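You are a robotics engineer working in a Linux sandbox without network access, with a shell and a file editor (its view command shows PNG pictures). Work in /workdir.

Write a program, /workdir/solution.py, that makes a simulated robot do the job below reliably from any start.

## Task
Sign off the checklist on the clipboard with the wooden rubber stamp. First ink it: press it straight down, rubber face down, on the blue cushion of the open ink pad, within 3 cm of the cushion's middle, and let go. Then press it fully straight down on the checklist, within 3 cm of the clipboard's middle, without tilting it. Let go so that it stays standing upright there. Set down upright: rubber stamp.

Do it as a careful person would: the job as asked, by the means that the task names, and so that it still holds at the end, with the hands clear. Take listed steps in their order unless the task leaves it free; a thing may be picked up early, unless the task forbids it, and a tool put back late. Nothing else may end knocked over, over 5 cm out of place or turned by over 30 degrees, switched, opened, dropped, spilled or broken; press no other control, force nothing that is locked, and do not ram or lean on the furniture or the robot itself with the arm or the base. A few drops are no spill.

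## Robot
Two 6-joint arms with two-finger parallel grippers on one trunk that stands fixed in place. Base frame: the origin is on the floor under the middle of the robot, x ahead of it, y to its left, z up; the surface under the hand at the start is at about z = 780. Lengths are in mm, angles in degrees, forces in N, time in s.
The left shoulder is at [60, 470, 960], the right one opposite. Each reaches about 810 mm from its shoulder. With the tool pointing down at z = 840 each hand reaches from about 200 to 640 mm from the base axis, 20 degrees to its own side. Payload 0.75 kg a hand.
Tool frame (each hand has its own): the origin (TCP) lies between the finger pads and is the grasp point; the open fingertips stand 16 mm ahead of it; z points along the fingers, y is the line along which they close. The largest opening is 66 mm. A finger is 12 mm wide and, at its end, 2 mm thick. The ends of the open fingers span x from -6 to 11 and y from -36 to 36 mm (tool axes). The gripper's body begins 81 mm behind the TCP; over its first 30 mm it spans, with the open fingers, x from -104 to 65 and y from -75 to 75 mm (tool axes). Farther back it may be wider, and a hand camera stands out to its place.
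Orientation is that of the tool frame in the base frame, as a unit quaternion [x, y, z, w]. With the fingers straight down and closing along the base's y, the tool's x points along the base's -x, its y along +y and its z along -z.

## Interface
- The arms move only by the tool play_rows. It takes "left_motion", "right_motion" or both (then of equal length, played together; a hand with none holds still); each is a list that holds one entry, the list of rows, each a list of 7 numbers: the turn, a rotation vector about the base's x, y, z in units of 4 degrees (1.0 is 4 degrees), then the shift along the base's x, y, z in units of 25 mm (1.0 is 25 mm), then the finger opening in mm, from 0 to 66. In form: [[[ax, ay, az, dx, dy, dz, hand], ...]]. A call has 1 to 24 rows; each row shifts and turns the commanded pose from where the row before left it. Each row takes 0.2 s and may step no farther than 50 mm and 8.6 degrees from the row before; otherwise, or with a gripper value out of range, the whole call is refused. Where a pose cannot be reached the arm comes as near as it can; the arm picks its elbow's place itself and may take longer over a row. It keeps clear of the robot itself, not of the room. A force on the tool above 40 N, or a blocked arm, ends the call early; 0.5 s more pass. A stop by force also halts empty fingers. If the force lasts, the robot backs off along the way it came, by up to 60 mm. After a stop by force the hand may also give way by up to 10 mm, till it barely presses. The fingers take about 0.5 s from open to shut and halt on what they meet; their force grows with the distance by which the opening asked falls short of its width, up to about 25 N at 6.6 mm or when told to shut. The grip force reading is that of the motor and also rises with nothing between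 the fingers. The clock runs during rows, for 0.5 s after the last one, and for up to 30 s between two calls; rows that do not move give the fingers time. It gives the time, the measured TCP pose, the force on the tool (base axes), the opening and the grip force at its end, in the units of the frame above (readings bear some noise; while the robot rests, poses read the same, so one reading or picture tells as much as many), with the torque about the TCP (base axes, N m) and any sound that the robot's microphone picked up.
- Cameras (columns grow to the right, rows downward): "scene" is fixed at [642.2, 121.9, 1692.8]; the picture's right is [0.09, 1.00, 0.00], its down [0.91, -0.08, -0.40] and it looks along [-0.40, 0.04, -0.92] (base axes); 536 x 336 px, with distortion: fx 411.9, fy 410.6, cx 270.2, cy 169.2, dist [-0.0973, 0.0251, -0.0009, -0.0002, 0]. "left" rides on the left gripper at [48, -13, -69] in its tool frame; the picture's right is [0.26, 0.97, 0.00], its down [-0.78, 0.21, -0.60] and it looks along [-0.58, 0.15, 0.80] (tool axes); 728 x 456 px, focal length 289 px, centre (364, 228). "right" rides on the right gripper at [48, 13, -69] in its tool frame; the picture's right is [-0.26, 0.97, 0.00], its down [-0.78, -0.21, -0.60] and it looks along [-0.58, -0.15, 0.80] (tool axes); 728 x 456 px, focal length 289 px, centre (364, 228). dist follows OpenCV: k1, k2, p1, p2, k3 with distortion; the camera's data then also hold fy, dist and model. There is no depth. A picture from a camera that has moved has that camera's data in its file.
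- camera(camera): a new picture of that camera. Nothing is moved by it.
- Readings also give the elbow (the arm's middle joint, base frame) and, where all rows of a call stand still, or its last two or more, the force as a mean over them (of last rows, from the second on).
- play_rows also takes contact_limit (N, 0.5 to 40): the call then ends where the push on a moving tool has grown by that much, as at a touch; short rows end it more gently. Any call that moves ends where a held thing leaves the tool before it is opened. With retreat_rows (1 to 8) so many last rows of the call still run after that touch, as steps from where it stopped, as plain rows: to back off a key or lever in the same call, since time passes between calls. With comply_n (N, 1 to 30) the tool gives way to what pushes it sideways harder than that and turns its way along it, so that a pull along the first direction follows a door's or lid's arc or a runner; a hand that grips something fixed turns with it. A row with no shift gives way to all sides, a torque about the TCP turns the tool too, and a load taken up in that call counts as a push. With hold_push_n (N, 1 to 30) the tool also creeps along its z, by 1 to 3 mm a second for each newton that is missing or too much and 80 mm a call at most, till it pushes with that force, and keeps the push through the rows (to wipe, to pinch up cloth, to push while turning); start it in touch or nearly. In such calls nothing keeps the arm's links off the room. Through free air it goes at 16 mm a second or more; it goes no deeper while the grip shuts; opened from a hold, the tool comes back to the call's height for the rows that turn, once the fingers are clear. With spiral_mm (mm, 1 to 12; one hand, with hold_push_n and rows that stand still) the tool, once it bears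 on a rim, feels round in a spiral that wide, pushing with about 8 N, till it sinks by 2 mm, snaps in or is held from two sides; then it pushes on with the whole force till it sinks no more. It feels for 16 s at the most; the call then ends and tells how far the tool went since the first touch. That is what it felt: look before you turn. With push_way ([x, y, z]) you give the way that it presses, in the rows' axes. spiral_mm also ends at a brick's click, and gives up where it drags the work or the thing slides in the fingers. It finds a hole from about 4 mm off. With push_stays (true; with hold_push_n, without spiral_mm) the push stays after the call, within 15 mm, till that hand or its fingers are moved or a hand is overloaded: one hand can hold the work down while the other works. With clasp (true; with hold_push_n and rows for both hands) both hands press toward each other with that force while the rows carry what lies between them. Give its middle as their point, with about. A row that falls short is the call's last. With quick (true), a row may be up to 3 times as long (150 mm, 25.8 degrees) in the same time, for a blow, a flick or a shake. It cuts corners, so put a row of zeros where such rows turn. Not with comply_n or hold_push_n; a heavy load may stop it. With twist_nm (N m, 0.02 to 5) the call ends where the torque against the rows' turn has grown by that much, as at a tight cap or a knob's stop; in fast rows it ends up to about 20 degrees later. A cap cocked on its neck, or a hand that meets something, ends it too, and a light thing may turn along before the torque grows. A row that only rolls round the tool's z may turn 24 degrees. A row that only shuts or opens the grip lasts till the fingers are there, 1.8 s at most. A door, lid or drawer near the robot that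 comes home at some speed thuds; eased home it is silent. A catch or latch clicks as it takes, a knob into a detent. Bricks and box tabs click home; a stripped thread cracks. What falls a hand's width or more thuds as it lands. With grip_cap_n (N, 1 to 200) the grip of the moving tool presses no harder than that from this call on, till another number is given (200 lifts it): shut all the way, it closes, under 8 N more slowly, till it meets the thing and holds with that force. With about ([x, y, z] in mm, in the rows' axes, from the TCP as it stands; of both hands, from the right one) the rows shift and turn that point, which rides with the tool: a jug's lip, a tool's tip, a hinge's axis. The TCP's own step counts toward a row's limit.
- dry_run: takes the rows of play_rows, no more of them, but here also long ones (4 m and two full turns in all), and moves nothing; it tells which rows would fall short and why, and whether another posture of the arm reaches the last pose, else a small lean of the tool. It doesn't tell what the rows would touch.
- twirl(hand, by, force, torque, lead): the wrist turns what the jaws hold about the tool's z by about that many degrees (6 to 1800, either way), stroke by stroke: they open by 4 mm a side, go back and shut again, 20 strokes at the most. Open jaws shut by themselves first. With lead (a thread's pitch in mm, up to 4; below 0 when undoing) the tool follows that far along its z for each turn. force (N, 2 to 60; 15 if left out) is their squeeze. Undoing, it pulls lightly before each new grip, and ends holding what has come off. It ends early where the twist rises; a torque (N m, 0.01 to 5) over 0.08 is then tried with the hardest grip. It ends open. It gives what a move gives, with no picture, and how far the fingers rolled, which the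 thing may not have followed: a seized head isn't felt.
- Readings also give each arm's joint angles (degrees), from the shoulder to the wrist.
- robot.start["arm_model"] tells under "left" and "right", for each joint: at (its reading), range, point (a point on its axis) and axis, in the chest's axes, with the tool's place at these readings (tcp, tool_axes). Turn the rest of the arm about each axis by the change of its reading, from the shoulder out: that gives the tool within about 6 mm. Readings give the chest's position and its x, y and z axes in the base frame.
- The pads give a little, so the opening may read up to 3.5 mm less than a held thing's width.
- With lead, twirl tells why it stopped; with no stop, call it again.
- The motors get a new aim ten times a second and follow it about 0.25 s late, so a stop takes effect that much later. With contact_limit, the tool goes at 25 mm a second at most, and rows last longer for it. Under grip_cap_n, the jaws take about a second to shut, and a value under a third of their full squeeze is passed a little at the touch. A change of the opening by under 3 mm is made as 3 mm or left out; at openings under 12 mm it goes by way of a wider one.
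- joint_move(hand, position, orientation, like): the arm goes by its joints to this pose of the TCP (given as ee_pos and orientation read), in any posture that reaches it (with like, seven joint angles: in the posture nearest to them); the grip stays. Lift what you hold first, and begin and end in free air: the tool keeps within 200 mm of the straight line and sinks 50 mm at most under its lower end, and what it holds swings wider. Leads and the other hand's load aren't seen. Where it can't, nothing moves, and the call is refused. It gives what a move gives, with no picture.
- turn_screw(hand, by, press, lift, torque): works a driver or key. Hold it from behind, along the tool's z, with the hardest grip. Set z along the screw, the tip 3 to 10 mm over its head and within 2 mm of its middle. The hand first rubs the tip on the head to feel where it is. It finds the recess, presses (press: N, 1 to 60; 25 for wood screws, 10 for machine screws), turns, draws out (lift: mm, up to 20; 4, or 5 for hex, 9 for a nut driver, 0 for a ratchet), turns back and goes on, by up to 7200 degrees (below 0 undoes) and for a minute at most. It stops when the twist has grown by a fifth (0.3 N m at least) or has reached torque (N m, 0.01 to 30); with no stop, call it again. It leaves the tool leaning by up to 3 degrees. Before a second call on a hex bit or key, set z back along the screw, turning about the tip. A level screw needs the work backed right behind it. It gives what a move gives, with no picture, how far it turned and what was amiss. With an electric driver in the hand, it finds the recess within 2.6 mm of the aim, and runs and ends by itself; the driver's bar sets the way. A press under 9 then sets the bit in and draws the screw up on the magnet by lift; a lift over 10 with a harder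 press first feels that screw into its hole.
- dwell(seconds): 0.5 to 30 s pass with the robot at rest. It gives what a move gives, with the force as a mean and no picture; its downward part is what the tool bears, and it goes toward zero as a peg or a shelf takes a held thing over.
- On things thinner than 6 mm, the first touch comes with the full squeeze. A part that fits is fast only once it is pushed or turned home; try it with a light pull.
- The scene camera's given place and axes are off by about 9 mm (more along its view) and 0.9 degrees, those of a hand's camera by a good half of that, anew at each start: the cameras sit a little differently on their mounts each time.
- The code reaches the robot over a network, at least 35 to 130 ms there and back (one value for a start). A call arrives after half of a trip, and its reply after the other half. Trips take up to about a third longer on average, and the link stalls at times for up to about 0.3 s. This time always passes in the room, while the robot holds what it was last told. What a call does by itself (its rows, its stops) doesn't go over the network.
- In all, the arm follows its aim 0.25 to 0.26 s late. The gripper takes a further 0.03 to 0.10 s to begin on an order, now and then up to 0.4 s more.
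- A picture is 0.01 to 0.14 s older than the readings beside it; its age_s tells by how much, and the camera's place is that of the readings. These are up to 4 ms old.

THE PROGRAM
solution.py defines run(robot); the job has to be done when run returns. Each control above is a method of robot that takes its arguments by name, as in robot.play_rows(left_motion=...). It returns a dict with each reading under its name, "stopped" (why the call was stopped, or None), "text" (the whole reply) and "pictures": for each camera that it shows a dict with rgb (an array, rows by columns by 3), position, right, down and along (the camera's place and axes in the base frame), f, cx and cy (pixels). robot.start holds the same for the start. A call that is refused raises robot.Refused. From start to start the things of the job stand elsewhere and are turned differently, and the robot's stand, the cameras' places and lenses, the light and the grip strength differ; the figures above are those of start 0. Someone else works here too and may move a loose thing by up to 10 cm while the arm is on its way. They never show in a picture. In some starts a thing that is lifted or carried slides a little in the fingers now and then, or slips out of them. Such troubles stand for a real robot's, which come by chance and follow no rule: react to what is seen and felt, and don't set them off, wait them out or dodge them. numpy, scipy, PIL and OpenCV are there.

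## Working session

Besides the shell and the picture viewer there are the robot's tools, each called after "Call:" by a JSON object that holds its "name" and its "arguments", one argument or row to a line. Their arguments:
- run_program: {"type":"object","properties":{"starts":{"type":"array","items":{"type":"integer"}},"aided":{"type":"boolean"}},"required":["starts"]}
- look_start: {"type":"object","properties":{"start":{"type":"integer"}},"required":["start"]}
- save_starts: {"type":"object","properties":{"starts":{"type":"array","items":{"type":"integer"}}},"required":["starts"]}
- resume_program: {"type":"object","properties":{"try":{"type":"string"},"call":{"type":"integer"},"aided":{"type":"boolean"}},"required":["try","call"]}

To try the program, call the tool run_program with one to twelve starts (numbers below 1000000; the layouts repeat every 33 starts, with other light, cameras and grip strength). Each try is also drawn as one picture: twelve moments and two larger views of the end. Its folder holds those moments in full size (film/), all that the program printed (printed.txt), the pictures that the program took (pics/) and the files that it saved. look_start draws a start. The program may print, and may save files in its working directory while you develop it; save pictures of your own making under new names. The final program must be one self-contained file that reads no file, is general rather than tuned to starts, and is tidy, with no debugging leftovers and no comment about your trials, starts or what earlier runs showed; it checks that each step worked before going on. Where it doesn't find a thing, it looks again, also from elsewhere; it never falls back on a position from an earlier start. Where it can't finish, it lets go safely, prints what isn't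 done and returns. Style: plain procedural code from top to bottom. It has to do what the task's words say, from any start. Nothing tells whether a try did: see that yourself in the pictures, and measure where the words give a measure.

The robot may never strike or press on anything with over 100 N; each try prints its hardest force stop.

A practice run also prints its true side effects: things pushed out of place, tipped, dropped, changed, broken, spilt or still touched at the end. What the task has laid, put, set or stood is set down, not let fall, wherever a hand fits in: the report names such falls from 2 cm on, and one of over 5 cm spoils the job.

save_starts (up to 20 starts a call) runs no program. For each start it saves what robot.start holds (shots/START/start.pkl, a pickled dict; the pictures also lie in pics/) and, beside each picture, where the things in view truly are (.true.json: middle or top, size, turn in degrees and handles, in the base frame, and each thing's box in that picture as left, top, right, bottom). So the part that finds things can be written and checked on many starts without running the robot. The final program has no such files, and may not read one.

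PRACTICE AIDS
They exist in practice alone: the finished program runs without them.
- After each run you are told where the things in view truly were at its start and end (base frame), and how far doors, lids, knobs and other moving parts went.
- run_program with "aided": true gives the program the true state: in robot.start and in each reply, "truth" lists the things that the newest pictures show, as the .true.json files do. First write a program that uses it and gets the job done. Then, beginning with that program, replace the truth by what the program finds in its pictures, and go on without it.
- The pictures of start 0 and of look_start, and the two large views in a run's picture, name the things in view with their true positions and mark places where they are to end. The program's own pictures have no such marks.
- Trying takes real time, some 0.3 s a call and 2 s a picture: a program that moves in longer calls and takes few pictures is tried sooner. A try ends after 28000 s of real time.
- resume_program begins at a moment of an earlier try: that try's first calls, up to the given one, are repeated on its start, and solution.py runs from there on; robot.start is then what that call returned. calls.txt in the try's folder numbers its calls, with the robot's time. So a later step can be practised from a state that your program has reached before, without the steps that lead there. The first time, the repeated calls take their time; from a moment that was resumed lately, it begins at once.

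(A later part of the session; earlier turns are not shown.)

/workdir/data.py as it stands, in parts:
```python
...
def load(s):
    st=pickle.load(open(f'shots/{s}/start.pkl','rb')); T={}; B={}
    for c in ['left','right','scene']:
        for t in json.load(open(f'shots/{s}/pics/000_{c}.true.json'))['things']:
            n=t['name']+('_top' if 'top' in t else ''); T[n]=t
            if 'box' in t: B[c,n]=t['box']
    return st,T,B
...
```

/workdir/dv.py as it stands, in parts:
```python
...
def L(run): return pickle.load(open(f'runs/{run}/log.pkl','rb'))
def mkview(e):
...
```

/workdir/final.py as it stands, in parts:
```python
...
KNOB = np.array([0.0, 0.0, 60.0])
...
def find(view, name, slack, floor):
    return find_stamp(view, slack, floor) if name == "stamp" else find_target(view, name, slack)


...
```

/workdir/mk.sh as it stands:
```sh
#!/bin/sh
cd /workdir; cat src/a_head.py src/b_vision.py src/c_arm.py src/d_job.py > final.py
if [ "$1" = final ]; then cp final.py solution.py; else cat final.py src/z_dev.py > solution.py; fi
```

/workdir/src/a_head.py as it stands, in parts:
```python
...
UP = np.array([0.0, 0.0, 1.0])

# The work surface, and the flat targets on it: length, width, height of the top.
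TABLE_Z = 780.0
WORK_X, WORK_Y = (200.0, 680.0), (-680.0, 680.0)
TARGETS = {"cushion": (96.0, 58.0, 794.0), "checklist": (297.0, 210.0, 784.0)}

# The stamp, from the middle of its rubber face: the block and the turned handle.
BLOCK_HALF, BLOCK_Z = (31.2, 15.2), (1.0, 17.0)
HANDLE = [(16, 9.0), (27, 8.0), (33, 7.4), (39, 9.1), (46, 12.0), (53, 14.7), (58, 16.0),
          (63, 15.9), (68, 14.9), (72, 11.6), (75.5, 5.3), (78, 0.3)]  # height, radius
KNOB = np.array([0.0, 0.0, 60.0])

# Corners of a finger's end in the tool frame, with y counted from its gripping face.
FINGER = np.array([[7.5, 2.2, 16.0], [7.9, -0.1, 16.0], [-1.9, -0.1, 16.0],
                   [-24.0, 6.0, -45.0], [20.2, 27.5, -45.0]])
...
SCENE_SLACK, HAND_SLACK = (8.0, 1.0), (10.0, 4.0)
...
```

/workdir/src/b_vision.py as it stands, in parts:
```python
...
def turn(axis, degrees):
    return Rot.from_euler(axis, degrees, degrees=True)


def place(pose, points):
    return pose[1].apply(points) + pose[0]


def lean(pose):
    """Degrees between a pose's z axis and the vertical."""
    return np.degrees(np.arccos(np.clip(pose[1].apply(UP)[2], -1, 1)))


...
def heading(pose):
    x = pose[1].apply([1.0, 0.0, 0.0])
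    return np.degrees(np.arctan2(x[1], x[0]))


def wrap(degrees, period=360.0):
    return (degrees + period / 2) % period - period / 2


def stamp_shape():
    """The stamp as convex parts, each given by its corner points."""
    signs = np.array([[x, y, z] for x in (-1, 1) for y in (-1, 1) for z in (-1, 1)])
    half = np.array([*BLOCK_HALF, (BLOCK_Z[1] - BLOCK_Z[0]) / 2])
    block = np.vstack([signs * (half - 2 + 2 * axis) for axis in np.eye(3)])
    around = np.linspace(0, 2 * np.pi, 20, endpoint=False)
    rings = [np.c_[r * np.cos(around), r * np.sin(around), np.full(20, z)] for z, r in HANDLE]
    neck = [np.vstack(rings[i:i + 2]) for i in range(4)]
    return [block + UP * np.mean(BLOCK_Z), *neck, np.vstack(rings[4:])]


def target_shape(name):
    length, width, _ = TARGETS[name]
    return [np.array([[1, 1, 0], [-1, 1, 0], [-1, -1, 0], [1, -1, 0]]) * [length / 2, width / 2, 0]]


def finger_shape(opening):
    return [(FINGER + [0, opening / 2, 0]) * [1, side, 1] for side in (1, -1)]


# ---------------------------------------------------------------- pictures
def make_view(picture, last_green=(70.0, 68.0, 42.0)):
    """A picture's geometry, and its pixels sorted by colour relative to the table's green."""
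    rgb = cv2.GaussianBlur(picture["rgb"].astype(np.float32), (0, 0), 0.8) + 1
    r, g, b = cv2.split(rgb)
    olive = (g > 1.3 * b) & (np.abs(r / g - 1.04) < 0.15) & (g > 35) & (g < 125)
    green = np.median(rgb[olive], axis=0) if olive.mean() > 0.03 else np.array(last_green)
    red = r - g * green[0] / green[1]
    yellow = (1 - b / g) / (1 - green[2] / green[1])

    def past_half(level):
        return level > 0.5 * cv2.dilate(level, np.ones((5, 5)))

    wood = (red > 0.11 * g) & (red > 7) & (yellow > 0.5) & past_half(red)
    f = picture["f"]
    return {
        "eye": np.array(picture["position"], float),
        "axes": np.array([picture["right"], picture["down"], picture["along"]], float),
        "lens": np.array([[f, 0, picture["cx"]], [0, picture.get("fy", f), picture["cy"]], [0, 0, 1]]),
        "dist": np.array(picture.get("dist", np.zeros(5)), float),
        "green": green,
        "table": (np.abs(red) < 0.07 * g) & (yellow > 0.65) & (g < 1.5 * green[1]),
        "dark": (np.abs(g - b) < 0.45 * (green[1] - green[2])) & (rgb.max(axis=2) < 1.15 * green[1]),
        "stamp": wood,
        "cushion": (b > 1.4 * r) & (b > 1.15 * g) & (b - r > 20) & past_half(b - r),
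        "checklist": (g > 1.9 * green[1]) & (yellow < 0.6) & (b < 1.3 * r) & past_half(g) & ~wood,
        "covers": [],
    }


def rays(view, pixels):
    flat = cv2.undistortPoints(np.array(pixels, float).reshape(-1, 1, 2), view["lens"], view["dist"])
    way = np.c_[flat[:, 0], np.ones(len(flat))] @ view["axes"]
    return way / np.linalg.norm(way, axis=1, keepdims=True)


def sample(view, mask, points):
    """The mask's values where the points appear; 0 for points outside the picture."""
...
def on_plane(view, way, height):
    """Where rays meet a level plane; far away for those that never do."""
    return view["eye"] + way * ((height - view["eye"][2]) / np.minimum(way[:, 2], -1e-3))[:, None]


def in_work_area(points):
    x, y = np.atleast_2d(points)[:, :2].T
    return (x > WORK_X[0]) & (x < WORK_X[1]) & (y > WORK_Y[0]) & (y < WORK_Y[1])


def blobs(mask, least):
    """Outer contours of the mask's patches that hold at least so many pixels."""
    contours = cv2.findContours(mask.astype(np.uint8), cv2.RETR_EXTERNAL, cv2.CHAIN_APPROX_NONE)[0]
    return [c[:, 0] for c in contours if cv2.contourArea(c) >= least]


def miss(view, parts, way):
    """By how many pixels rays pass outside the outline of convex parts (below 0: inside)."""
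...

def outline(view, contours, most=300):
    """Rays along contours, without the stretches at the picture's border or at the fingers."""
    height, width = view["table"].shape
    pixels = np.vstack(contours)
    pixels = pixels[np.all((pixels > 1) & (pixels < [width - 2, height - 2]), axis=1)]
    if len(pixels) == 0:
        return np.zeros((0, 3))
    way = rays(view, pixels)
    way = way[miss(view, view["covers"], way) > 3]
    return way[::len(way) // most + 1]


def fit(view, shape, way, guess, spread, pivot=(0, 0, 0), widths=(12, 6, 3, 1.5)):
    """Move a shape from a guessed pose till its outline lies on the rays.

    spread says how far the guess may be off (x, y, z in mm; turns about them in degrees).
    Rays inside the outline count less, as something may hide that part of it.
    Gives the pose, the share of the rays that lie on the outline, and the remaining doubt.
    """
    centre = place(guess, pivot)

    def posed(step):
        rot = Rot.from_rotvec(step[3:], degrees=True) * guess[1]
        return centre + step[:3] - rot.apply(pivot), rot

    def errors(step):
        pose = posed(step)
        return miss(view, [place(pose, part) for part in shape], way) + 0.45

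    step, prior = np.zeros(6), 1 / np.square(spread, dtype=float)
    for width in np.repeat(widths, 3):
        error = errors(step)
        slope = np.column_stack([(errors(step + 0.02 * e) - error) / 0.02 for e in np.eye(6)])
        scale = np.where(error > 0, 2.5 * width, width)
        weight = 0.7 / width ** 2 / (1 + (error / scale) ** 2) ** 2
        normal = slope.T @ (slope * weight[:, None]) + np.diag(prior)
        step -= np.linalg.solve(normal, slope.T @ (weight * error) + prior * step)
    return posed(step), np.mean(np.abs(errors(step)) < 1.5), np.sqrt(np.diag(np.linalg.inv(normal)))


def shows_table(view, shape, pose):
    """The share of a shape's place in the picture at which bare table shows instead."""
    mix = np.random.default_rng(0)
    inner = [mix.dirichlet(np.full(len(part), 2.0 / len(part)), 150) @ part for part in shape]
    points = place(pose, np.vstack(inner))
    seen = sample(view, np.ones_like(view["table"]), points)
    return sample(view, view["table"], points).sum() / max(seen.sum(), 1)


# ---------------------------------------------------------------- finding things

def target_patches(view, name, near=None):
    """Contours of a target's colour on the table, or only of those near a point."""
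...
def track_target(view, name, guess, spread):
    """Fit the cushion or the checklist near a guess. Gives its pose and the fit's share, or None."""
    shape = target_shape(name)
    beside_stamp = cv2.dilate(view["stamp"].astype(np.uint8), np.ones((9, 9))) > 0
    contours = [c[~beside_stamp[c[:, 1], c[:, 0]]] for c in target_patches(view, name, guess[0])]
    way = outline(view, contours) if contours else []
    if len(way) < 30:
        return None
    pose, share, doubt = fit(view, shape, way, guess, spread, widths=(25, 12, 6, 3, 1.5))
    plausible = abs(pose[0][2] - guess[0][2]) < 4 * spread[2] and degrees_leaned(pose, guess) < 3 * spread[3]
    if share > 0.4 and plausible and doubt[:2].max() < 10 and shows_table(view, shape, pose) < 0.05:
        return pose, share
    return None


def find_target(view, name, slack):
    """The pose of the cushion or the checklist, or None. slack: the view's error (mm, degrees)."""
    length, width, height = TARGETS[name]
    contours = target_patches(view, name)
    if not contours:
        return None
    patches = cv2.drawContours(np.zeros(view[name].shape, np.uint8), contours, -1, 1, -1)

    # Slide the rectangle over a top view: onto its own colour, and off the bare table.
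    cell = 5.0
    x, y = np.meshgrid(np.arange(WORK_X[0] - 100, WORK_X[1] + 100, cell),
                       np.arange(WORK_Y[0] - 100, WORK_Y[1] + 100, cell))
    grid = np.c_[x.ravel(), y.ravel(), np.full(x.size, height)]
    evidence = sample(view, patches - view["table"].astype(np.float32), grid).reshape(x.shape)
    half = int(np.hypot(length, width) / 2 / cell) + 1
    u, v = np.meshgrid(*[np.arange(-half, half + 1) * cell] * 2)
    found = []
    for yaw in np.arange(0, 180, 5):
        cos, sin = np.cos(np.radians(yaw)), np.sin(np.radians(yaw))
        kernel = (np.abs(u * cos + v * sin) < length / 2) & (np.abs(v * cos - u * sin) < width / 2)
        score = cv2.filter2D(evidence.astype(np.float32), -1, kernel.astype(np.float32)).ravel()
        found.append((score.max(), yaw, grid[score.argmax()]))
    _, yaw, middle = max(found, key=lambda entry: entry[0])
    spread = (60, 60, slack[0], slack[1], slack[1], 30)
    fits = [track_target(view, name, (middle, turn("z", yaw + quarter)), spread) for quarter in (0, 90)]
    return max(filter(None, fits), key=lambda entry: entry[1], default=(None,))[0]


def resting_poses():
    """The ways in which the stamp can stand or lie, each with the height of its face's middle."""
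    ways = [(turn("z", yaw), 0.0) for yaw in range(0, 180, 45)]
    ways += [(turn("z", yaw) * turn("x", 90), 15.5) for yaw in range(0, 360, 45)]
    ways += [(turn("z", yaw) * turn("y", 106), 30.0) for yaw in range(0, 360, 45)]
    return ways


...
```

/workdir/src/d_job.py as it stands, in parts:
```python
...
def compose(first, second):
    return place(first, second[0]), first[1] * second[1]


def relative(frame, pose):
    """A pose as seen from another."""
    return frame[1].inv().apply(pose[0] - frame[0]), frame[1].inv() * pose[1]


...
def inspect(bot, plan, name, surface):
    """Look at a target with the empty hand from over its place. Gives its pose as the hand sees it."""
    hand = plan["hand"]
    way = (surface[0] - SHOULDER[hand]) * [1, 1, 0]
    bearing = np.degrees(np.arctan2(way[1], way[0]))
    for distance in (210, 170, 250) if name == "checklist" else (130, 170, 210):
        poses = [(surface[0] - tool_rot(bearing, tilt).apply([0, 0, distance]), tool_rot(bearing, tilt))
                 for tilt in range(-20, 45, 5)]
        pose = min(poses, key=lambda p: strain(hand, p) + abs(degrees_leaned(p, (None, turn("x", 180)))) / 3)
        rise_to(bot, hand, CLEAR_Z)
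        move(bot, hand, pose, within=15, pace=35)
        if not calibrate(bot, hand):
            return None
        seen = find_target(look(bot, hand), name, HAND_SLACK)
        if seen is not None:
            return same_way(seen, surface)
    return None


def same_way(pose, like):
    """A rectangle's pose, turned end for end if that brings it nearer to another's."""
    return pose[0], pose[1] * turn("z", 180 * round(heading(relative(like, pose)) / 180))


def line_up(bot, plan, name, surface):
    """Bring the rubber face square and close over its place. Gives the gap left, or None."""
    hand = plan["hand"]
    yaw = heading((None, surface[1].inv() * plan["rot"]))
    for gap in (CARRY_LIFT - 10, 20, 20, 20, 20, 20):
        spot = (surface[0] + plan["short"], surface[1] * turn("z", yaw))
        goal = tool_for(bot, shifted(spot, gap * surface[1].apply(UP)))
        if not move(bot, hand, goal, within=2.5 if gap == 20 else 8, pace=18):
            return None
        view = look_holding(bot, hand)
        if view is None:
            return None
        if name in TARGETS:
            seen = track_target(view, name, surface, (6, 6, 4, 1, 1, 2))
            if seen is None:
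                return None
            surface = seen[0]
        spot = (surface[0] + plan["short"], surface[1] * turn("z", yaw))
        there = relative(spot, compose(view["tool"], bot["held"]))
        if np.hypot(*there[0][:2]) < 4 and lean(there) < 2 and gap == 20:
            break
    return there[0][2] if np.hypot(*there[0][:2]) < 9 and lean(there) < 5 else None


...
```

View /workdir/m.png

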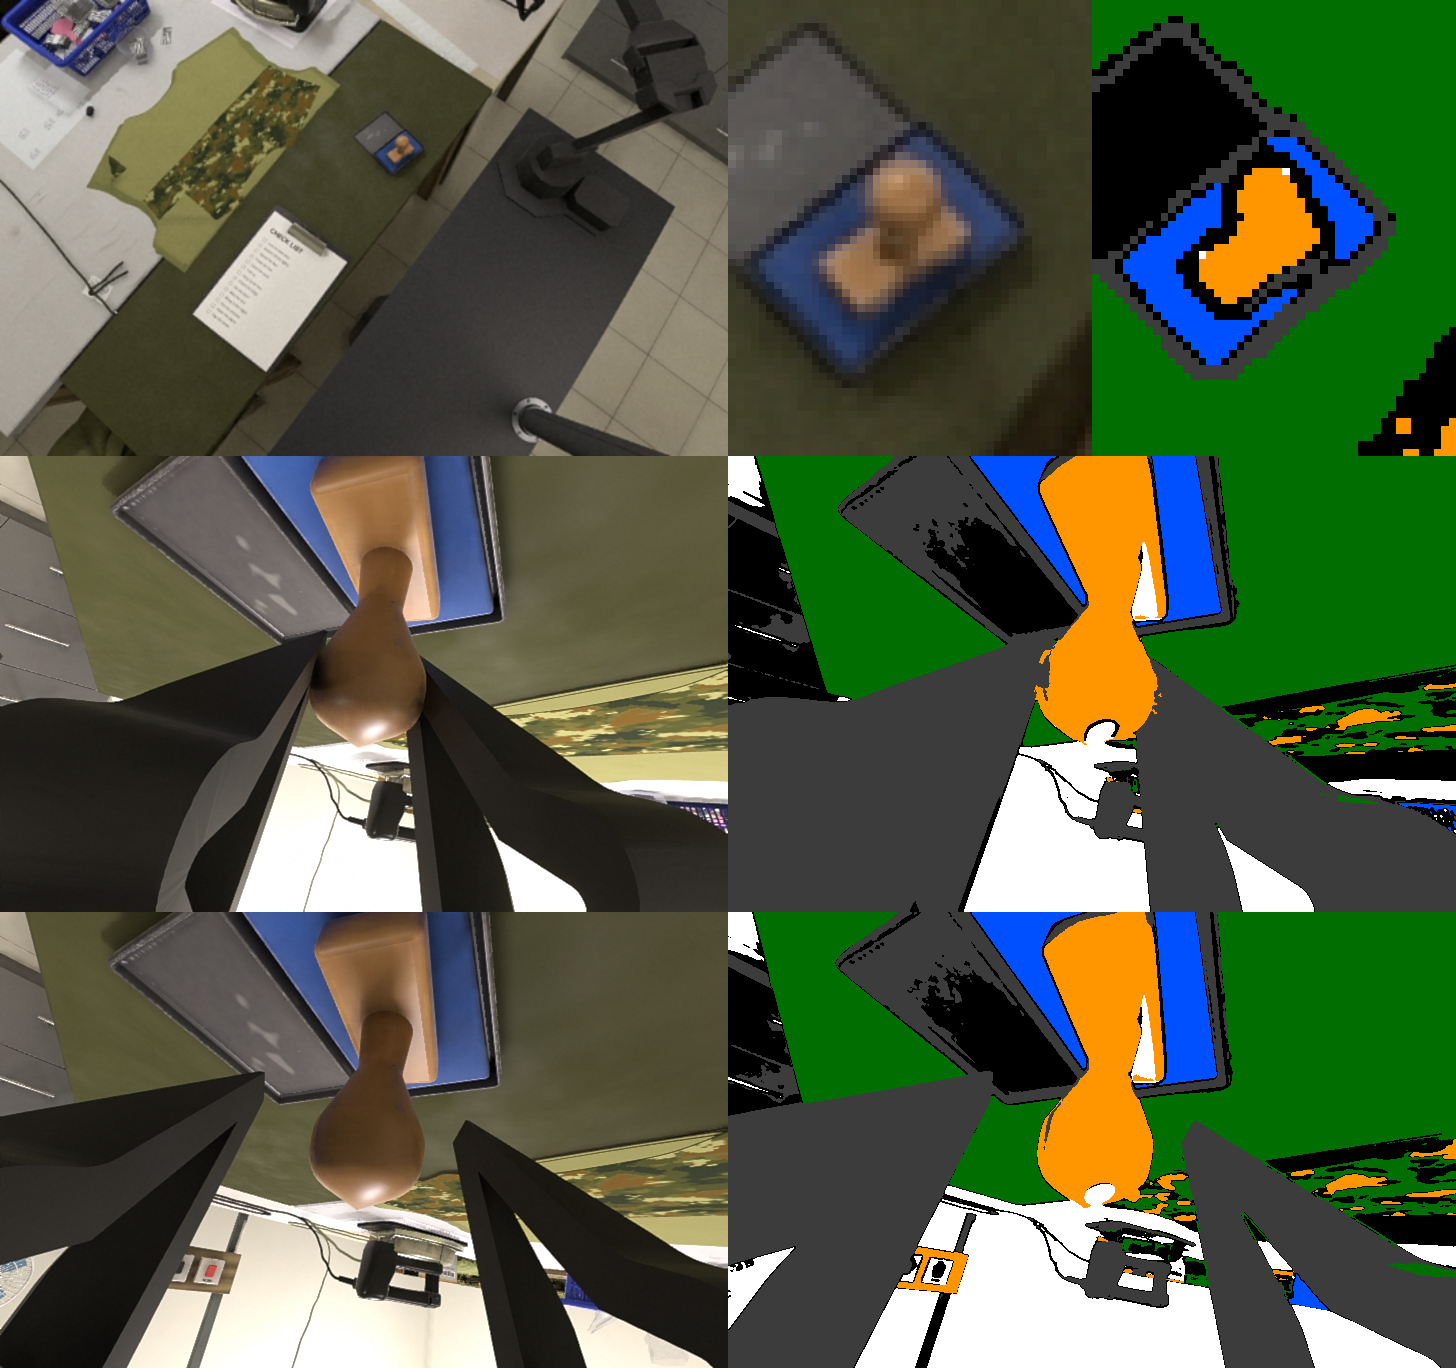

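```bash
cd /workdir && python - <<'E'
s=open('src/b_vision.py').read()
a=s.index('def outline'); b=s.index('def fit(')
s=s[:a]+'''def on_edge(view, contour):
    """A contour's pixels, each moved across it to where the colour changes fastest."""
    along = np.roll(contour, -2, axis=0) - np.roll(contour, 2, axis=0)
    outward = along[:, ::-1] * [-1, 1] / (np.linalg.norm(along, axis=1, keepdims=True) + 1e-6)
    probes = (contour[:, None] + np.arange(-1, 2.3, 0.2)[:, None] * outward[:, None]).astype(np.float32)
    contrast = cv2.remap(view["contrast"], probes, None, cv2.INTER_CUBIC)
    return probes[np.arange(len(contour)), contrast.argmax(axis=1)]


def outline(view, contours, hidden=None, most=300):
    """Rays along contours, but not at the picture's border, at the fingers or where hidden."""
    usable = np.pad(np.ones_like(view["table"])[3:-3, 3:-3], 3)
    if hidden is not None:
        usable &= ~hidden
    pixels = [pixel for c in contours for pixel in on_edge(view, c)[usable[c[:, 1], c[:, 0]]]]
    if not pixels:
        return np.zeros((0, 3))
    way = rays(view, pixels)
    way = way[miss(view, view["covers"], way) > 3]
    return way[::len(way) // most + 1]


'''+s[b:]
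s=s.replace("for part in shape], way) + 0.45","for part in shape], way)")
s=s.replace('''        "green": green,
''','''        "green": green,
        "contrast": np.linalg.norm(np.dstack([cv2.Sobel(rgb, -1, 1, 0), cv2.Sobel(rgb, -1, 0, 1)]), axis=2),
''')
s=s.replace('''    contours = [c[~beside_stamp[c[:, 1], c[:, 0]]] for c in target_patches(view, name, guess[0])]
    way = outline(view, contours) if contours else []
''','''    way = outline(view, target_patches(view, name, guess[0]), beside_stamp)
''')
open('src/b_vision.py','w').write(s)
s=open('src/d_job.py').read()
s=s.replace("way = outline(view, contours) if contours else []","way = outline(view, contours)")
open('src/d_job.py','w').write(s)
E
./mk.sh; cat > calib.py <<'E'
from dv import *
import final,glob
from scipy.optimize import least_squares
from scipy.sparse import lil_matrix
def tp(t,name):
    if name=='stamp': x=t['rubber stamp']; return np.array([*x['centre'][:2],x['foot_top_z'][0]]),turn('z',x['yaw'])
    if name=='cushion': x=t['ink pad_top']; return np.array(x['top']),turn('z',x['yaw'])
    x=t['clipboard']; return np.array([*x['centre'][:2],784.]),turn('z',x['yaw']+90)
obs=[]
for run in sys.argv[1:]:
    log=L(run); T=dict(log[0]['truth'])
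    for i,e in enumerate(log):
        T.update(e['truth'])
        if e['tag']=='scene' or not e['mount'][e['tag']]['known'] or e['read'][e['tag']+'_opening']<60 or T['rubber stamp']['tilt']>0: continue
        v=mkview(e); P={n:tp(T,n) for n in ('stamp','cushion','checklist')}
        W={}
        for n in P:
            shape=stamp_shape() if n=='stamp' else target_shape(n)
            if n=='stamp':
                parts=[place(P[n],p) for p in shape]
                if not sample(v,np.ones_like(v['table']),place(P[n],[KNOB])).all(): continue
                cs=[c for c in blobs(v['stamp'],300) if np.median(miss(v,parts,rays(v,c)))<25]; w=outline(v,cs,most=250)
            else:
                w=outline(v,target_patches(v,n,P[n][0]),cv2.dilate(v['stamp'].astype(np.uint8),np.ones((9,9)))>0,most=150)
            if len(w)<60: continue
            pose,share,_=fit(v,shape,w,P[n],(15,15,15,4,4,5),widths=(25,12,6,3,2))
            m=miss(v,[place(pose,p) for p in shape],w)
            if (abs(m)<4).mean()>.5: W[n]=(w[abs(m)<6],pose)
        if not W: continue
        n='stamp' if 'stamp' in W else list(W)[0]
        X=compose(P[n],relative(W[n][1],(np.zeros(3),Rot.identity())))
        obs.append(dict(key=(run,i),eye=place(X,v['eye']),W={k:X[1].apply(w[0]) for k,w in W.items()},P=P,lens=v['lens'],X=X,d=np.linalg.norm(v['eye']-P['stamp'][0]),piv=P[n][0]))
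print(len(obs),[(o['key'][1],''.join(k[1] for k in o['W']),int(o['d'])) for o in obs])
pickle.dump(obs,open('calobs.pkl','wb'))
E
python calib.py 008_start6 009_start6 009_start0 009_start23
```

```text
65 [(2, 'tuh', 235), (3, 'tuh', 178), (4, 'tu', 138), (7, 'tu', 258), (9, 'tuh', 206), (10, 'tuh', 159), (11, 'tuh', 119), (14, 'th', 211), (17, 'tu', 229), (18, 'tuh', 162), (19, 'th', 126), (22, 'tuh', 229), (23, 'tu', 161), (24, 't', 122), (25, 't', 126), (2, 'u', 321), (3, 'tuh', 237), (4, 'tuh', 182), (5, 'tu', 141), (14, 'tu', 202), (15, 'tu', 232), (16, 'tu', 175), (17, 'tu', 134), (24, 'h', 546), (27, 'h', 542), (30, 'h', 543), (33, 'h', 543), (36, 'h', 541), (2, 'u', 241), (3, 'tu', 204), (4, 't', 155), (5, 't', 111), (12, 'h', 494), (13, 'tu', 203), (14, 'tu', 158), (15, 'tu', 116), (18, 'h', 497), (19, 'tu', 204), (20, 'tu', 161), (21, 'tu', 117), (23, 'h', 498), (24, 'tu', 202), (25, 'tu', 162), (26, 'tu', 118), (29, 'h', 498), (30, 'tu', 196), (31, 'tu', 155), (32, 'tu', 114), (33, 'tu', 114), (38, 'h', 499), (39, 'tu', 198), (40, 'tu', 156), (41, 'tu', 114), (2, 'tu', 263), (3, 'tuh', 249), (4, 'tu', 173), (5, 'tu', 132), (12, 'h', 437), (13, 'tuh', 238), (14, 'tu', 166), (15, 'tu', 129), (20, 'h', 433), (21, 'tuh', 222), (22, 'tuh', 172), (23, 'tuh', 131)]
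```

```bash
cd /workdir && cat > calib2.py <<'E'
from dv import *
from scipy.optimize import least_squares
from scipy.sparse import lil_matrix
obs=[o for o in pickle.load(open('calobs.pkl','rb')) if 'stamp' in o['W']]
obs=obs[::2] if len(obs)>70 else obs
ZS=[16,24,29,34,40,46,52,57,61,65,69,73,75.5]
R0=np.interp(ZS,*np.array(HANDLE).T)
m0=np.r_[31.2,15.2,3,17,2,R0,78, 100,62,0,297,210,0,0]
names=['hx','hy','z0','z1','bev']+[f'r{z}' for z in ZS]+['top','cL','cW','cz','pL','pW','poff','pz']
around=np.linspace(0,2*np.pi,28,endpoint=False); signs=np.array([[x,y,z] for x in(-1,1) for y in(-1,1) for z in(-1,1)])
def shapes(m):
    half=np.array([m[0],m[1],(m[3]-m[2])/2]); b=m[4]
    block=np.vstack([signs*(half-b+b*a) for a in np.r_[np.eye(3),(1-np.eye(3))/2**.5]])+UP*(m[2]+m[3])/2
    prof=list(zip(ZS,m[5:18]))+[(m[18],.2)]
    rings=[np.c_[r*np.cos(around),r*np.sin(around),np.full(len(around),z)] for z,r in prof]
    q=np.array([[1,1,0],[-1,1,0],[-1,-1,0],[1,-1,0]])
    return {'stamp':[block]+[np.vstack(rings[i:i+2]) for i in range(5)]+[np.vstack(rings[5:])],'cushion':[q*[m[19]/2,m[20]/2,0]+UP*m[21]],'checklist':[q*[m[22]/2,m[23]/2,0]+[m[24],0,m[25]]]}
def one(S,o,x):
    R=Rot.from_rotvec(x[3:6],degrees=True); v=dict(eye=R.apply(o['eye']-o['piv'])+o['piv']+x[:3],lens=o['lens']); out=[]
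    for n,w in o['W'].items():
        P=o['P'][n]
        if n=='stamp': P=(P[0]+[x[6],x[7],0],P[1]*turn('z',x[8]))
        out.append(miss(v,[place(P,p) for p in S[n]],R.apply(w)))
    return np.concatenate(out)
nm=len(m0); m=m0.copy(); X=np.zeros((len(obs),9)); px=1/np.array([30,30,30,10,10,10,.4,.4,.4])**2
pm=np.full(nm,1/5.**2); pm[[21,25]]=1/.5**2; pm[18]=1/.3**2
for sc in (3,2,2,1.2,1.2,.8,.8,.8,.8):
    S=shapes(m); Sd=[shapes(m+.05*e) for e in np.eye(nm)]
    H=np.diag(pm); g=pm*(m-m0); keep=[]; meds=[]
    for o,x in zip(obs,X):
        r=one(S,o,x); A=np.column_stack([(one(s,o,x)-r)/.05 for s in Sd]); B=np.column_stack([(one(S,o,x+.02*e)-r)/.02 for e in np.eye(9)])
        w=.15/sc**2/(1+(r/sc)**2)**2
        BB=np.linalg.inv(B.T@(B*w[:,None])+np.diag(px)); AB=A.T@(B*w[:,None]); gb=B.T@(w*r)+px*x
        H+=A.T@(A*w[:,None])-AB@BB@AB.T; g+=A.T@(w*r)-AB@BB@gb; keep.append((BB,AB,gb)); meds.append(np.median(abs(r)))
    dm=-np.linalg.solve(H,g); m+=dm
    for x,(BB,AB,gb) in zip(X,keep): x-=BB@(gb+AB.T@dm)
    print(sc,np.round(np.mean(meds),2),abs(dm).max().round(2),flush=True)
print({n:(round(float(a),2),round(float(s),2)) for n,a,s in zip(names,m,np.sqrt(np.diag(np.linalg.inv(H))))})
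print(np.round(meds,1))
for o,x in zip(obs,X):
    R=Rot.from_rotvec(x[3:6],degrees=True); o['true_up']=(R*o['X'][1]).inv().apply(UP)
pickle.dump((m,{o['key']:np.degrees(o['true_up'][:2]).round(1) for o in obs}),open('calres.pkl','wb'))
print([(o['key'][1],np.degrees(o['true_up'][:2]).round(1).tolist()) for o in obs])
E
time python calib2.py
```

```text
3 0.99 3.14
2 0.43 0.9
2 0.36 0.77
1.2 0.33 1.04
1.2 0.3 0.22
0.8 0.29 0.62
0.8 0.27 0.07
0.8 0.26 0.02
0.8 0.25 0.01
{'hx': (31.1, 0.09), 'hy': (15.06, 0.05), 'z0': (6.51, 0.28), 'z1': (17.56, 0.22), 'bev': (2.73, 0.19), 'r16': (9.0, 5.0), 'r24': (7.82, 1.08), 'r29': (7.87, 0.23), 'r34': (6.65, 0.23), 'r40': (8.75, 0.14), 'r46': (11.21, 0.12), 'r52': (13.7, 0.11), 'r57': (15.67, 0.07), 'r61': (15.84, 0.06), 'r65': (15.58, 0.05), 'r69': (14.42, 0.08), 'r73': (10.49, 0.15), 'r75.5': (5.3, 5.0), 'top': (78.05, 0.15), 'cL': (100.02, 0.2), 'cW': (62.49, 0.13), 'cz': (-0.38, 0.21), 'pL': (298.48, 2.4), 'pW': (212.29, 0.54), 'poff': (-6.39, 1.25), 'pz': (0.35, 0.32)}
[0.2 0.2 0.3 0.3 0.4 0.3 0.2 0.2 0.2 0.4 0.4 0.2 0.4 0.3 0.2 0.2 0.2 0.3
 0.2 0.2 0.2 0.3 0.3 0.1 0.3 0.2 0.2 0.2 0.3 0.2 0.3 0.3 0.3 0.3 0.3 0.3
 0.4 0.4 0.2 0.2 0.4 0.2 0.1 0.1 0.3 0.2 0.2 0.2 0.2 0.1 0.2]
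[(2, [-1.3, -0.5]), (3, [-1.4, -0.5]), (4, [-2.0, -0.6]), (7, [-2.8, 0.6]), (9, [-3.6, -0.3]), (10, [-3.3, 1.3]), (11, [-2.8, 2.3]), (14, [-4.1, 0.7]), (17, [-1.1, 1.3]), (18, [-0.8, 1.2]), (19, [-0.6, 0.5]), (22, [-0.7, 1.2]), (23, [-0.6, 0.4]), (24, [-0.4, 0.6]), (25, [-0.4, 0.7]), (3, [-1.2, -0.5]), (4, [-1.3, -0.5]), (5, [-1.8, -0.6]), (14, [-1.7, 0.4]), (15, [-2.1, 0.0]), (16, [-2.0, 0.2]), (17, [-1.5, -0.0]), (3, [-1.6, -1.0]), (4, [-1.7, -1.3]), (5, [-1.6, -1.7]), (13, [-1.4, -1.2]), (14, [-1.2, -1.2]), (15, [-1.3, -1.4]), (19, [-1.6, -0.9]), (20, [-1.6, -0.9]), (21, [-1.6, -0.9]), (24, [-1.6, -0.9]), (25, [-1.6, -0.9]), (26, [-1.6, -1.1]), (30, [-1.6, -1.4]), (31, [-1.5, -1.4]), (32, [-1.6, -1.6]), (33, [-1.6, -1.6]), (39, [-1.7, -1.2]), (40, [-1.6, -1.1]), (41, [-1.6, -1.5]), (2, [-0.5, -1.9]), (3, [0.4, -1.8]), (4, [0.4, -1.8]), (5, [0.4, -2.0]), (13, [-0.6, -2.3]), (14, [-0.8, -1.9]), (15, [-0.7, -2.1]), (21, [-0.8, -2.5]), (22, [-0.7, -2.6]), (23, [-0.5, -2.6])]
real	0m16.295s
user	0m16.337s
sys	0m0.059s
```

```bash
cd /workdir && python - <<'E'
s=open('src/a_head.py').read()
a=s.index('# The work surface'); b=s.index("# Corners of a finger")
s=s[:a]+'''# The work surface, and the flat targets on it: length, width, height of the top.
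TABLE_Z = 780.0
WORK_X, WORK_Y = (200.0, 680.0), (-680.0, 680.0)
TARGETS = {"cushion": (100.0, 62.4, 794.0), "checklist": (298.0, 212.0, 784.0)}
PAPER_SHIFT = 6.4  # from the clipboard's middle to the paper's, away from the clip

# The stamp, from the middle of its rubber face: the wooden block and the turned handle.
BLOCK_HALF, BLOCK_Z, BLOCK_ROUNDING = (31.1, 15.1), (6.5, 17.6), 2.7
NECK = [(17, 8.6), (29, 7.8), (34, 6.7)]  # height, radius
BULB = [(34, 6.6), (57, 15.6), (61, 15.9), (65, 15.6), (69, 14.4), (73, 10.5), (78, 0.2)]
KNOB = np.array([0.0, 0.0, 61.0])

'''+s[b:]
open('src/a_head.py','w').write(s)
s=open('src/b_vision.py').read()
a=s.index('def stamp_shape'); b=s.index('def finger_shape')
s=s[:a]+'''def stamp_shape():
    """The stamp's wood as convex parts, each given by its corner points."""
    signs = 2 * np.indices((2, 2, 2)).reshape(3, -1).T - 1
    core = np.array([*BLOCK_HALF, (BLOCK_Z[1] - BLOCK_Z[0]) / 2]) - BLOCK_ROUNDING
    rounding = BLOCK_ROUNDING * np.vstack([np.eye(3), (1 - np.eye(3)) / np.sqrt(2)])
    block = np.vstack([signs * (core + bulge) for bulge in rounding]) + UP * np.mean(BLOCK_Z)
    around = np.linspace(0, 2 * np.pi, 28, endpoint=False)
    turned = [np.vstack([np.c_[r * np.cos(around), r * np.sin(around), np.full(28, z)] for z, r in part])
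              for part in (NECK, BULB)]
    return [block, *turned]


def target_shape(name):
    """The blue of the cushion, or the paper from the clipboard's middle with x toward the clip."""
    length, width, _ = TARGETS[name]
    corners = np.array([[1, 1, 0], [-1, 1, 0], [-1, -1, 0], [1, -1, 0]]) * [length / 2, width / 2, 0]
    return [corners - [PAPER_SHIFT * (name == "checklist"), 0, 0]]


'''+s[b:]
s=s.replace('''    return max(filter(None, fits), key=lambda entry: entry[1], default=(None,))[0]
''','''    pose = max(filter(None, fits), key=lambda entry: entry[1], default=(None,))[0]
    if pose is None or name != "checklist":
        return pose

    # The board reaches farther beyond the paper at the clip's end.
    flipped = (place(pose, [-2 * PAPER_SHIFT, 0, 0]), pose[1] * turn("z", 180))
    beyond = [[length / 2 + 5, y, 0] for y in range(-90, 91, 10)]
    return min(pose, flipped, key=lambda end: sample(view, view["table"], place(end, beyond)).sum())
''')
open('src/b_vision.py','w').write(s)
s=open('src/d_job.py').read()
a=s.index('def same_way'); b=s.index('def line_up')
s=s[:a]+s[b:]
s=s.replace('return same_way(seen, surface)','return seen')
open('src/d_job.py','w').write(s)
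E
./mk.sh; cat > evalscene.py <<'E'
from dv import *
import final,glob
from data import load
import time
def tp(t,name):
    if name=='stamp': x=t['rubber stamp']; return np.array([*x['centre'][:2],x['foot_top_z'][0]]),turn('z',x['yaw'])
    if name=='cushion': x=t['ink pad_top']; return np.array(x['top']),turn('z',x['yaw'])
    x=t['clipboard']; return np.array([*x['centre'][:2],784.]),turn('z',x['yaw']+90)
def cases(args):
    for a in args:
        if a=='starts':
            for s in range(40): st,T,B=load(s); yield f's{s}',make_view(st['pictures']['scene']),T
        else:
            for run in sorted(glob.glob(f'runs/{a}*')):
                log=L(run[5:]); T={}
                for i,e in enumerate(log):
                    T.update(e['truth'])
                    if e['tag']=='scene': yield f'{run[5:]}:{i}',mkview(e),dict(T)
if __name__=='__main__':
  for k,v,T in cases(sys.argv[1:]):
    out=k
    for n in ('stamp','cushion','checklist'):
        t=tp(T,n); p=find(v,n,SCENE_SLACK,t[0][2])
        out+=' | '+('None' if p is None else f"{np.round(p[0]-t[0]).astype(int).tolist()} {wrap(heading(p)-heading(t),360 if n=='checklist' else 180):.0f}"+(' LYING' if lean(p)>20 else ''))
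    print(out)
E
python evalscene.py starts 008 009
```

```text
s0 | [-7, -14, -2] 0 | [-8, -16, -9] 0 | [-11, -15, -8] 1
s1 | [2, -3, 0] -1 | [4, 0, -1] 0 | [0, 0, 4] 1
s2 | [-14, 3, -1] -1 | [-14, 0, -7] 0 | [-16, 5, 5] 0
s3 | [-18, 13, -1] -0 | [-20, 14, -6] 1 | [-17, 14, -1] 0
s4 | [-1, 6, -1] -1 | [1, 8, -5] -0 | [0, 3, -18] -0
s5 | [19, -20, -2] -1 | [22, -22, -4] -0 | None
s6 | [191, 748, 32] -20 LYING | [6, 6, -4] 0 | [10, -1, -11] -0
s7 | [7, -10, -2] -0 | [7, -12, -6] -0 | [10, -8, -2] -0
s8 | [-1, 23, -1] -0 | [1, 22, -5] 1 | [-3, 25, 2] -0
s9 | [5, 14, -3] -1 | [-1, 14, -1] -4 | [11, 12, -10] -1
s10 | [-4, 25, -1] -1 | [-5, 30, -2] 0 | [-4, 29, 9] 0
s11 | [-3, -4, -2] -0 | [-2, -6, -7] 1 | [-7, -2, 0] 1
s12 | [-4, -13, -1] -2 | [-6, -8, -2] 1 | [-4, -13, -8] 0
s13 | [15, 8, 0] -0 | [14, 6, -6] 0 | [15, 9, 5] 0
s14 | [-17, -1, -1] 0 | [-14, 1, -6] 0 | [-18, -1, 9] -0
s15 | [-2, 18, -2] -1 | [-2, 17, -8] 1 | [-53, 57, 31] -90
s16 | [-8, 2, 0] -1 | [-10, 1, -2] -1 | [-6, 6, 4] -1
s17 | [12, -8, -5] 0 | [11, -8, -2] -0 | [6, -9, 0] 1
s18 | [20, -10, -1] -1 | [16, -10, -1] -0 | [17, -10, 0] 0
s19 | [-11, 7, -1] -4 | [-11, 8, -1] 0 | [-9, 10, 3] 0
s20 | [0, 13, -1] -2 | [0, 13, 1] -0 | [3, 15, 6] -0
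s21 | [0, 8, -2] -0 | [-2, 11, 1] -2 | [-3, 10, 1] 0
s22 | [1, 20, -1] -1 | [-1, 19, -5] -0 | [3, 22, 5] -1
s23 | [-18, 24, -3] -2 | [-18, 26, -13] -0 | [-16, 24, -6] -1
s24 | [19, -5, -2] -2 | [21, -3, -3] 1 | [19, -4, -4] 0
s25 | [16, 13, -2] -1 | [13, 11, -7] -1 | [18, 15, 2] -1
s26 | [3, 6, 0] -2 | [3, 6, -2] 1 | [0, 12, 13] 1
s27 | [7, -1, -2] -0 | [7, -1, -11] 1 | [4, -1, -9] 1
s28 | [-27, 14, 1] -6 | [-27, 9, 1] -0 | [-18, 12, 15] -1
s29 | [4, 9, -2] -1 | [9, 12, -7] 1 | [-5, 4, -14] 2
s30 | [-15, -7, 0] -2 | [-15, -14, -1] 0 | [-11, -4, 7] -0
s31 | [-4, -6, 0] -0 | [-3, -4, -1] -0 | [-4, -1, 4] -0
s32 | [2, -7, 0] -4 | [3, -6, 0] 0 | [4, -1, 6] -0
s33 | [-14, -8, -1] -3 | [-16, -6, 0] 2 | [-13, -16, 1] -180
s34 | [-10, -10, -2] -1 | [-12, -11, -8] -0 | [-11, -10, -15] -0
s35 | [-1, -4, -2] -1 | [3, -6, -5] 1 | [-4, -6, -8] 1
s36 | [-6, 0, -2] -1 | [-11, -2, -7] -0 | [-3, 0, -4] -0
s37 | [-8, -10, -1] -1 | [-10, -11, -4] 0 | [-6, -6, 3] -0
s38 | [-1, -3, -1] 1 | [2, -6, -5] 0 | [-3, 0, 1] 1
s39 | [5, -8, -3] 0 | [5, -10, -9] 0 | [3, -8, -9] 0
008_start6:0 | [7, 2, -2] 2 | [6, 5, -4] -1 | [10, -1, -10] -0
008_start6:8 | [6, 5, -2] -2 | [7, 6, 1] -3 | [10, -1, -10] -0
008_start6:15 | [5, 0, 0] -6 | [6, 6, -4] -1 | [10, -1, -10] -0
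008_start6:21 | [6, 0, 0] -5 | [6, 6, -4] 0 | [10, -1, -10] -0
009_start0:0 | [-7, -14, -2] 0 | [-8, -16, -9] 0 | [-11, -15, -8] 1
009_start0:10 | [-7, -15, -2] 1 | [-7, -16, -7] 0 | [-11, -15, -8] 1
009_start0:11 | [-7, -15, -2] 1 | [-8, -16, -8] 0 | [-11, -15, -8] 1
009_start0:17 | [-7, -14, -3] 1 | [-7, -15, -7] 0 | [-11, -15, -8] 1
009_start0:22 | [-7, -14, -2] 1 | [-8, -16, -8] 0 | [-11, -15, -8] 1
009_start0:28 | [-7, -15, -3] 2 | [-7, -16, -8] 0 | [-11, -15, -8] 1
009_start0:37 | [-7, -15, -3] 1 | [-7, -16, -7] 0 | [-11, -15, -8] 1
009_start23:0 | [-18, 24, -2] -2 | [-18, 26, -13] -0 | [-16, 24, -6] -1
009_start23:10 | [-19, 27, -2] -1 | [-19, 27, -10] -1 | [-16, 24, -6] -1
009_start23:11 | [-19, 27, -2] -2 | [-19, 27, -9] -1 | [-16, 24, -6] -1
009_start23:19 | [-19, 26, -2] -2 | [-19, 29, -8] -1 | [-16, 24, -7] -1
009_start23:28 | [-16, 23, -2] -1 | [-18, 26, -13] -1 | [-16, 24, -6] -1
009_start6:0 | [7, 2, -2] 2 | [6, 5, -4] -1 | [10, -1, -10] -0
009_start6:10 | [7, 5, -2] -2 | [8, 6, 1] -3 | [10, -1, -10] -0
009_start6:13 | [258, 944, 32] 1 LYING | [8, 6, 1] -3 | [10, -1, -10] -0
009_start6:22 | [7, 4, -2] 0 | [10, 6, 1] -1 | [10, -1, -10] -0
009_start6:23 | [7, 4, -2] 0 | [9, 6, 0] -2 | [10, -1, -10] -0
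009_start6:26 | [7, 4, -2] 0 | [9, 6, 1] -3 | [10, -1, -10] -0
009_start6:29 | [7, 4, -2] 1 | [10, 6, 1] -1 | [10, -1, -10] -0
009_start6:32 | [7, 4, -2] -0 | [9, 6, 0] -4 | [10, -1, -10] -0
009_start6:35 | [7, 5, -2] -1 | [8, 6, 0] -4 | [10, -1, -10] -0
```

```bash
cd /workdir && cat > t.py <<'E'
from evalscene import *
tr=[];fa=[]
def chk(k,v,rgb,T):
    t=tp(T,'stamp')
    for c in blobs(v['stamp'],30):
        m=cv2.drawContours(np.zeros(rgb.shape[:2],np.uint8),[c],-1,1,-1)>0
        mo=cv2.moments(c); sight=rays(v,[[mo['m10']/mo['m00'],mo['m01']/mo['m00']]]); spot=on_plane(v,sight,820)[0]
        area=mo['m00']*(np.linalg.norm(spot-v['eye'])/v['lens'][0,0])**2
        if not(in_work_area(spot)[0] and 900<area<12000): continue
        px=rgb[m].astype(float); r=np.percentile(px[:,0],75)/v['green'][0]
        (tr if np.linalg.norm(spot[:2]-t[0][:2])<60 else fa).append((round(r,2),k,int(area),spot[:2].round().tolist()))
for s in range(40):
    st,T,B=load(s)
    for cam in ('scene','left','right'): chk(f'{s}{cam[0]}',make_view(st['pictures'][cam]),st['pictures'][cam]['rgb'],T)
for run in sorted(glob.glob('runs/00[89]*')):
    T={}
    for i,e in enumerate(L(run[5:])):
        T.update(e['truth']); chk(f"{run[5:]}:{i}{e['tag'][0]}",mkview(e),e['pic']['rgb'],T)
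print(len(tr),sorted(tr)[:8]); print(len(fa),sorted(fa)[::-1][:14]); print(sorted(x[2] for x in tr)[:6],sorted(x[2] for x in tr)[-6:])
E
python t.py
```

```text
202 [(np.float64(1.49), '008_start6:11r', 2906, [362.0, -332.0]), (np.float64(1.52), '009_start0:9l', 3019, [398.0, -81.0]), (np.float64(1.54), '009_start0:7l', 8906, [451.0, -98.0]), (np.float64(1.56), '009_start0:8l', 6907, [435.0, -95.0]), (np.float64(1.61), '009_start0:44l', 3184, [406.0, -88.0]), (np.float64(1.63), '009_start0:42l', 3196, [403.0, -85.0]), (np.float64(1.65), '008_start6:24l', 2193, [397.0, 99.0]), (np.float64(1.66), '009_start0:16l', 2966, [398.0, -83.0])]
148 [(np.float64(2.26), '8l', 1999, [481.0, 85.0]), (np.float64(1.87), '009_start23:17l', 2449, [291.0, 615.0]), (np.float64(1.72), '009_start0:18l', 957, [579.0, -194.0]), (np.float64(1.72), '009_start0:12l', 968, [578.0, -195.0]), (np.float64(1.63), '17s', 1664, [586.0, -320.0]), (np.float64(1.63), '009_start23:17l', 1549, [336.0, 471.0]), (np.float64(1.61), '9r', 1009, [613.0, -219.0]), (np.float64(1.61), '39r', 985, [626.0, -79.0]), (np.float64(1.61), '008_start6:10r', 1170, [662.0, -314.0]), (np.float64(1.6), '18s', 1629, [598.0, -337.0]), (np.float64(1.6), '0r', 1170, [643.0, -259.0]), (np.float64(1.59), '17r', 1110, [656.0, -257.0]), (np.float64(1.58), '32s', 1500, [634.0, -328.0]), (np.float64(1.58), '32r', 926, [652.0, -320.0])]
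[1070, 1085, 1222, 1381, 1397, 1419] [6907, 7070, 7697, 7763, 7960, 8906]
```

```bash
cd /workdir && python - <<'E'
s=open('src/b_vision.py').read()
s=s.replace('''    return posed(step), np.mean(np.abs(errors(step)) < 1.5), np.sqrt(np.diag(np.linalg.inv(normal)))
''','''    tolerance = 0.7 + 0.4 * view["lens"][0, 0] / np.linalg.norm(centre - view["eye"])
    return posed(step), np.mean(np.abs(errors(step)) < tolerance), np.sqrt(np.diag(np.linalg.inv(normal)))
''')
a=s.index('def shows_table'); b=s.index('# ---------------------------------------------------------------- finding things')
s=s[:a]+'''def shows(view, colour, shape, pose):
    """The share of a shape's uncovered place in the picture that has a colour."""
    mix = np.random.default_rng(0)
    inner = [mix.dirichlet(np.full(len(part), 4.0 / len(part)), 150) @ part for part in shape]
    points = place(pose, np.vstack(inner))
    way = points - view["eye"]
    points = points[miss(view, view["covers"], way / np.linalg.norm(way, axis=1, keepdims=True)) > 0]
    seen = sample(view, np.ones_like(view[colour]), points) if len(points) else np.zeros(1)
    return sample(view, view[colour], points).sum() / seen.sum() if seen.any() else 0.0


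'''+s[b:]
s=s.replace('shows_table(view, shape, pose)','shows(view, "table", shape, pose)')
open('src/b_vision.py','w').write(s)
s=open('src/d_job.py').read()
s=s.replace('shows_table(view, shape, pose)','shows(view, "table", shape, pose)')
open('src/d_job.py','w').write(s)
E
./mk.sh; cat > t.py <<'E'
from evalscene import *
tr=[];fa=[]
shape, middle = stamp_shape(), np.array([0.0, 0.0, 35.0])
def chk(k,view,rgb,T,slack):
    t=tp(T,'stamp'); floor=787
    for contour in blobs(view["stamp"], 30):
        moments = cv2.moments(contour)
        sight = rays(view, [[moments["m10"] / moments["m00"], moments["m01"] / moments["m00"]]])
        spot = on_plane(view, sight, floor + 35)[0]
        area = moments["m00"] * (np.linalg.norm(spot - view["eye"]) / view["lens"][0, 0]) ** 2
        way = outline(view, [contour])
        if not (in_work_area(spot)[0] and 900 < area < 12000 and len(way) > 25): continue
        true=np.linalg.norm(spot[:2]-t[0][:2])<60; R=[]
        for rest, foot in resting_poses()[:4 if true else 99]:
            offset = rest.apply(middle)
            guess = (on_plane(view, sight, floor + foot + offset[2])[0] - offset, rest)
            pose, share, _ = fit(view, shape, way, guess, (30, 30, slack[0], slack[1], slack[1], 30), middle)
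            if abs(pose[0][2] - guess[0][2]) < 4 * slack[0] + 15: R.append((round(share,2),round(shows(view,'stamp',shape,pose),2),round(shows(view,'table',shape,pose),2),int(lean(pose)),int(pose[0][2] - guess[0][2])))
        m=cv2.drawContours(np.zeros(rgb.shape[:2],np.uint8),[contour],-1,1,-1)>0
        if R: (tr if true else fa).append((*map(float,max(R)),round(float(np.percentile(rgb[m][:,0],75)/view['green'][0]),2),k))
for s in range(40):
    st,T,B=load(s)
    chk(f'{s}s',make_view(st['pictures']['scene']),st['pictures']['scene']['rgb'],T,SCENE_SLACK)
for run in sorted(glob.glob('runs/00[89]*')):
    T={}
    for i,e in enumerate(L(run[5:])):
        T.update(e['truth'])
        if e['tag']=='scene' or (e['read'][e['tag']+'_opening']>60 and i%2): chk(f"{run[5:]}:{i}{e['tag'][0]}",mkview(e),e['pic']['rgb'],T,SCENE_SLACK if e['tag']=='scene' else HAND_SLACK)
for sc in (True,False):
  print('TRUE',len(tr)); [print(x) for x in sorted(x for x in tr if (x[-1][-1]=='s')==sc)[:6]]
  print('FALSE',len(fa)); [print(x) for x in sorted(x for x in fa if (x[-1][-1]=='s')==sc)[::-1][:6]]
print(sorted(x[1] for x in tr)[:8],sorted(x[5] for x in tr if x[-1][-1]=='s')[:8])
E
time python t.py
```

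```text
TRUE 97
(0.78, 0.98, 0.0, 0.0, -1.0, 2.45, '6s')
(0.89, 0.99, 0.0, 0.0, -1.0, 2.31, '10s')
(0.89, 1.0, 0.0, 0.0, -2.0, 2.47, '008_start6:0s')
(0.89, 1.0, 0.0, 0.0, -2.0, 2.47, '009_start6:0s')
(0.92, 1.0, 0.0, 0.0, -2.0, 2.31, '29s')
(0.92, 1.0, 0.0, 0.0, 1.0, 2.14, '28s')
FALSE 84
(0.78, 0.34, 0.0, 105.0, 2.0, 0.92, '008_start6:21s')
(0.77, 0.66, 0.03, 105.0, 0.0, 0.97, '6s')
(0.77, 0.62, 0.0, 90.0, 2.0, 0.92, '009_start6:35s')
(0.77, 0.52, 0.0, 106.0, 1.0, 0.92, '009_start6:22s')
(0.77, 0.47, 0.0, 106.0, 2.0, 0.92, '008_start6:8s')
(0.77, 0.4, 0.0, 106.0, 2.0, 0.93, '009_start6:13s')
TRUE 97
(0.38, 0.61, 0.22, 6.0, 0.0, 2.11, '009_start0:1l')
(0.65, 0.97, 0.0, 1.0, 6.0, 1.68, '009_start0:21l')
(0.69, 0.97, 0.0, 1.0, 6.0, 1.96, '009_start0:25l')
(0.71, 0.97, 0.0, 1.0, 6.0, 2.04, '009_start0:19l')
(0.73, 0.97, 0.0, 1.0, 6.0, 1.77, '009_start0:15l')
(0.73, 0.98, 0.0, 1.0, 6.0, 2.06, '009_start0:13l')
FALSE 84
(0.61, 0.92, 0.04, 89.0, 10.0, 0.83, '009_start0:23l')
(0.58, 0.87, 0.08, 90.0, 10.0, 0.84, '009_start0:29l')
(0.49, 0.6, 0.0, 97.0, -13.0, 0.9, '009_start6:11l')
(0.38, 0.12, 0.57, 15.0, 6.0, 1.56, '009_start6:33l')
(0.35, 0.15, 0.48, 15.0, 4.0, 1.55, '009_start6:27l')
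(0.34, 0.44, 0.24, 105.0, 3.0, 1.57, '008_start6:9r')
[0.61, 0.8, 0.87, 0.94, 0.97, 0.97, 0.97, 0.97] [2.14, 2.19, 2.21, 2.24, 2.24, 2.25, 2.25, 2.26]
real	1m25.496s
user	1m24.340s
sys	0m0.478s
```

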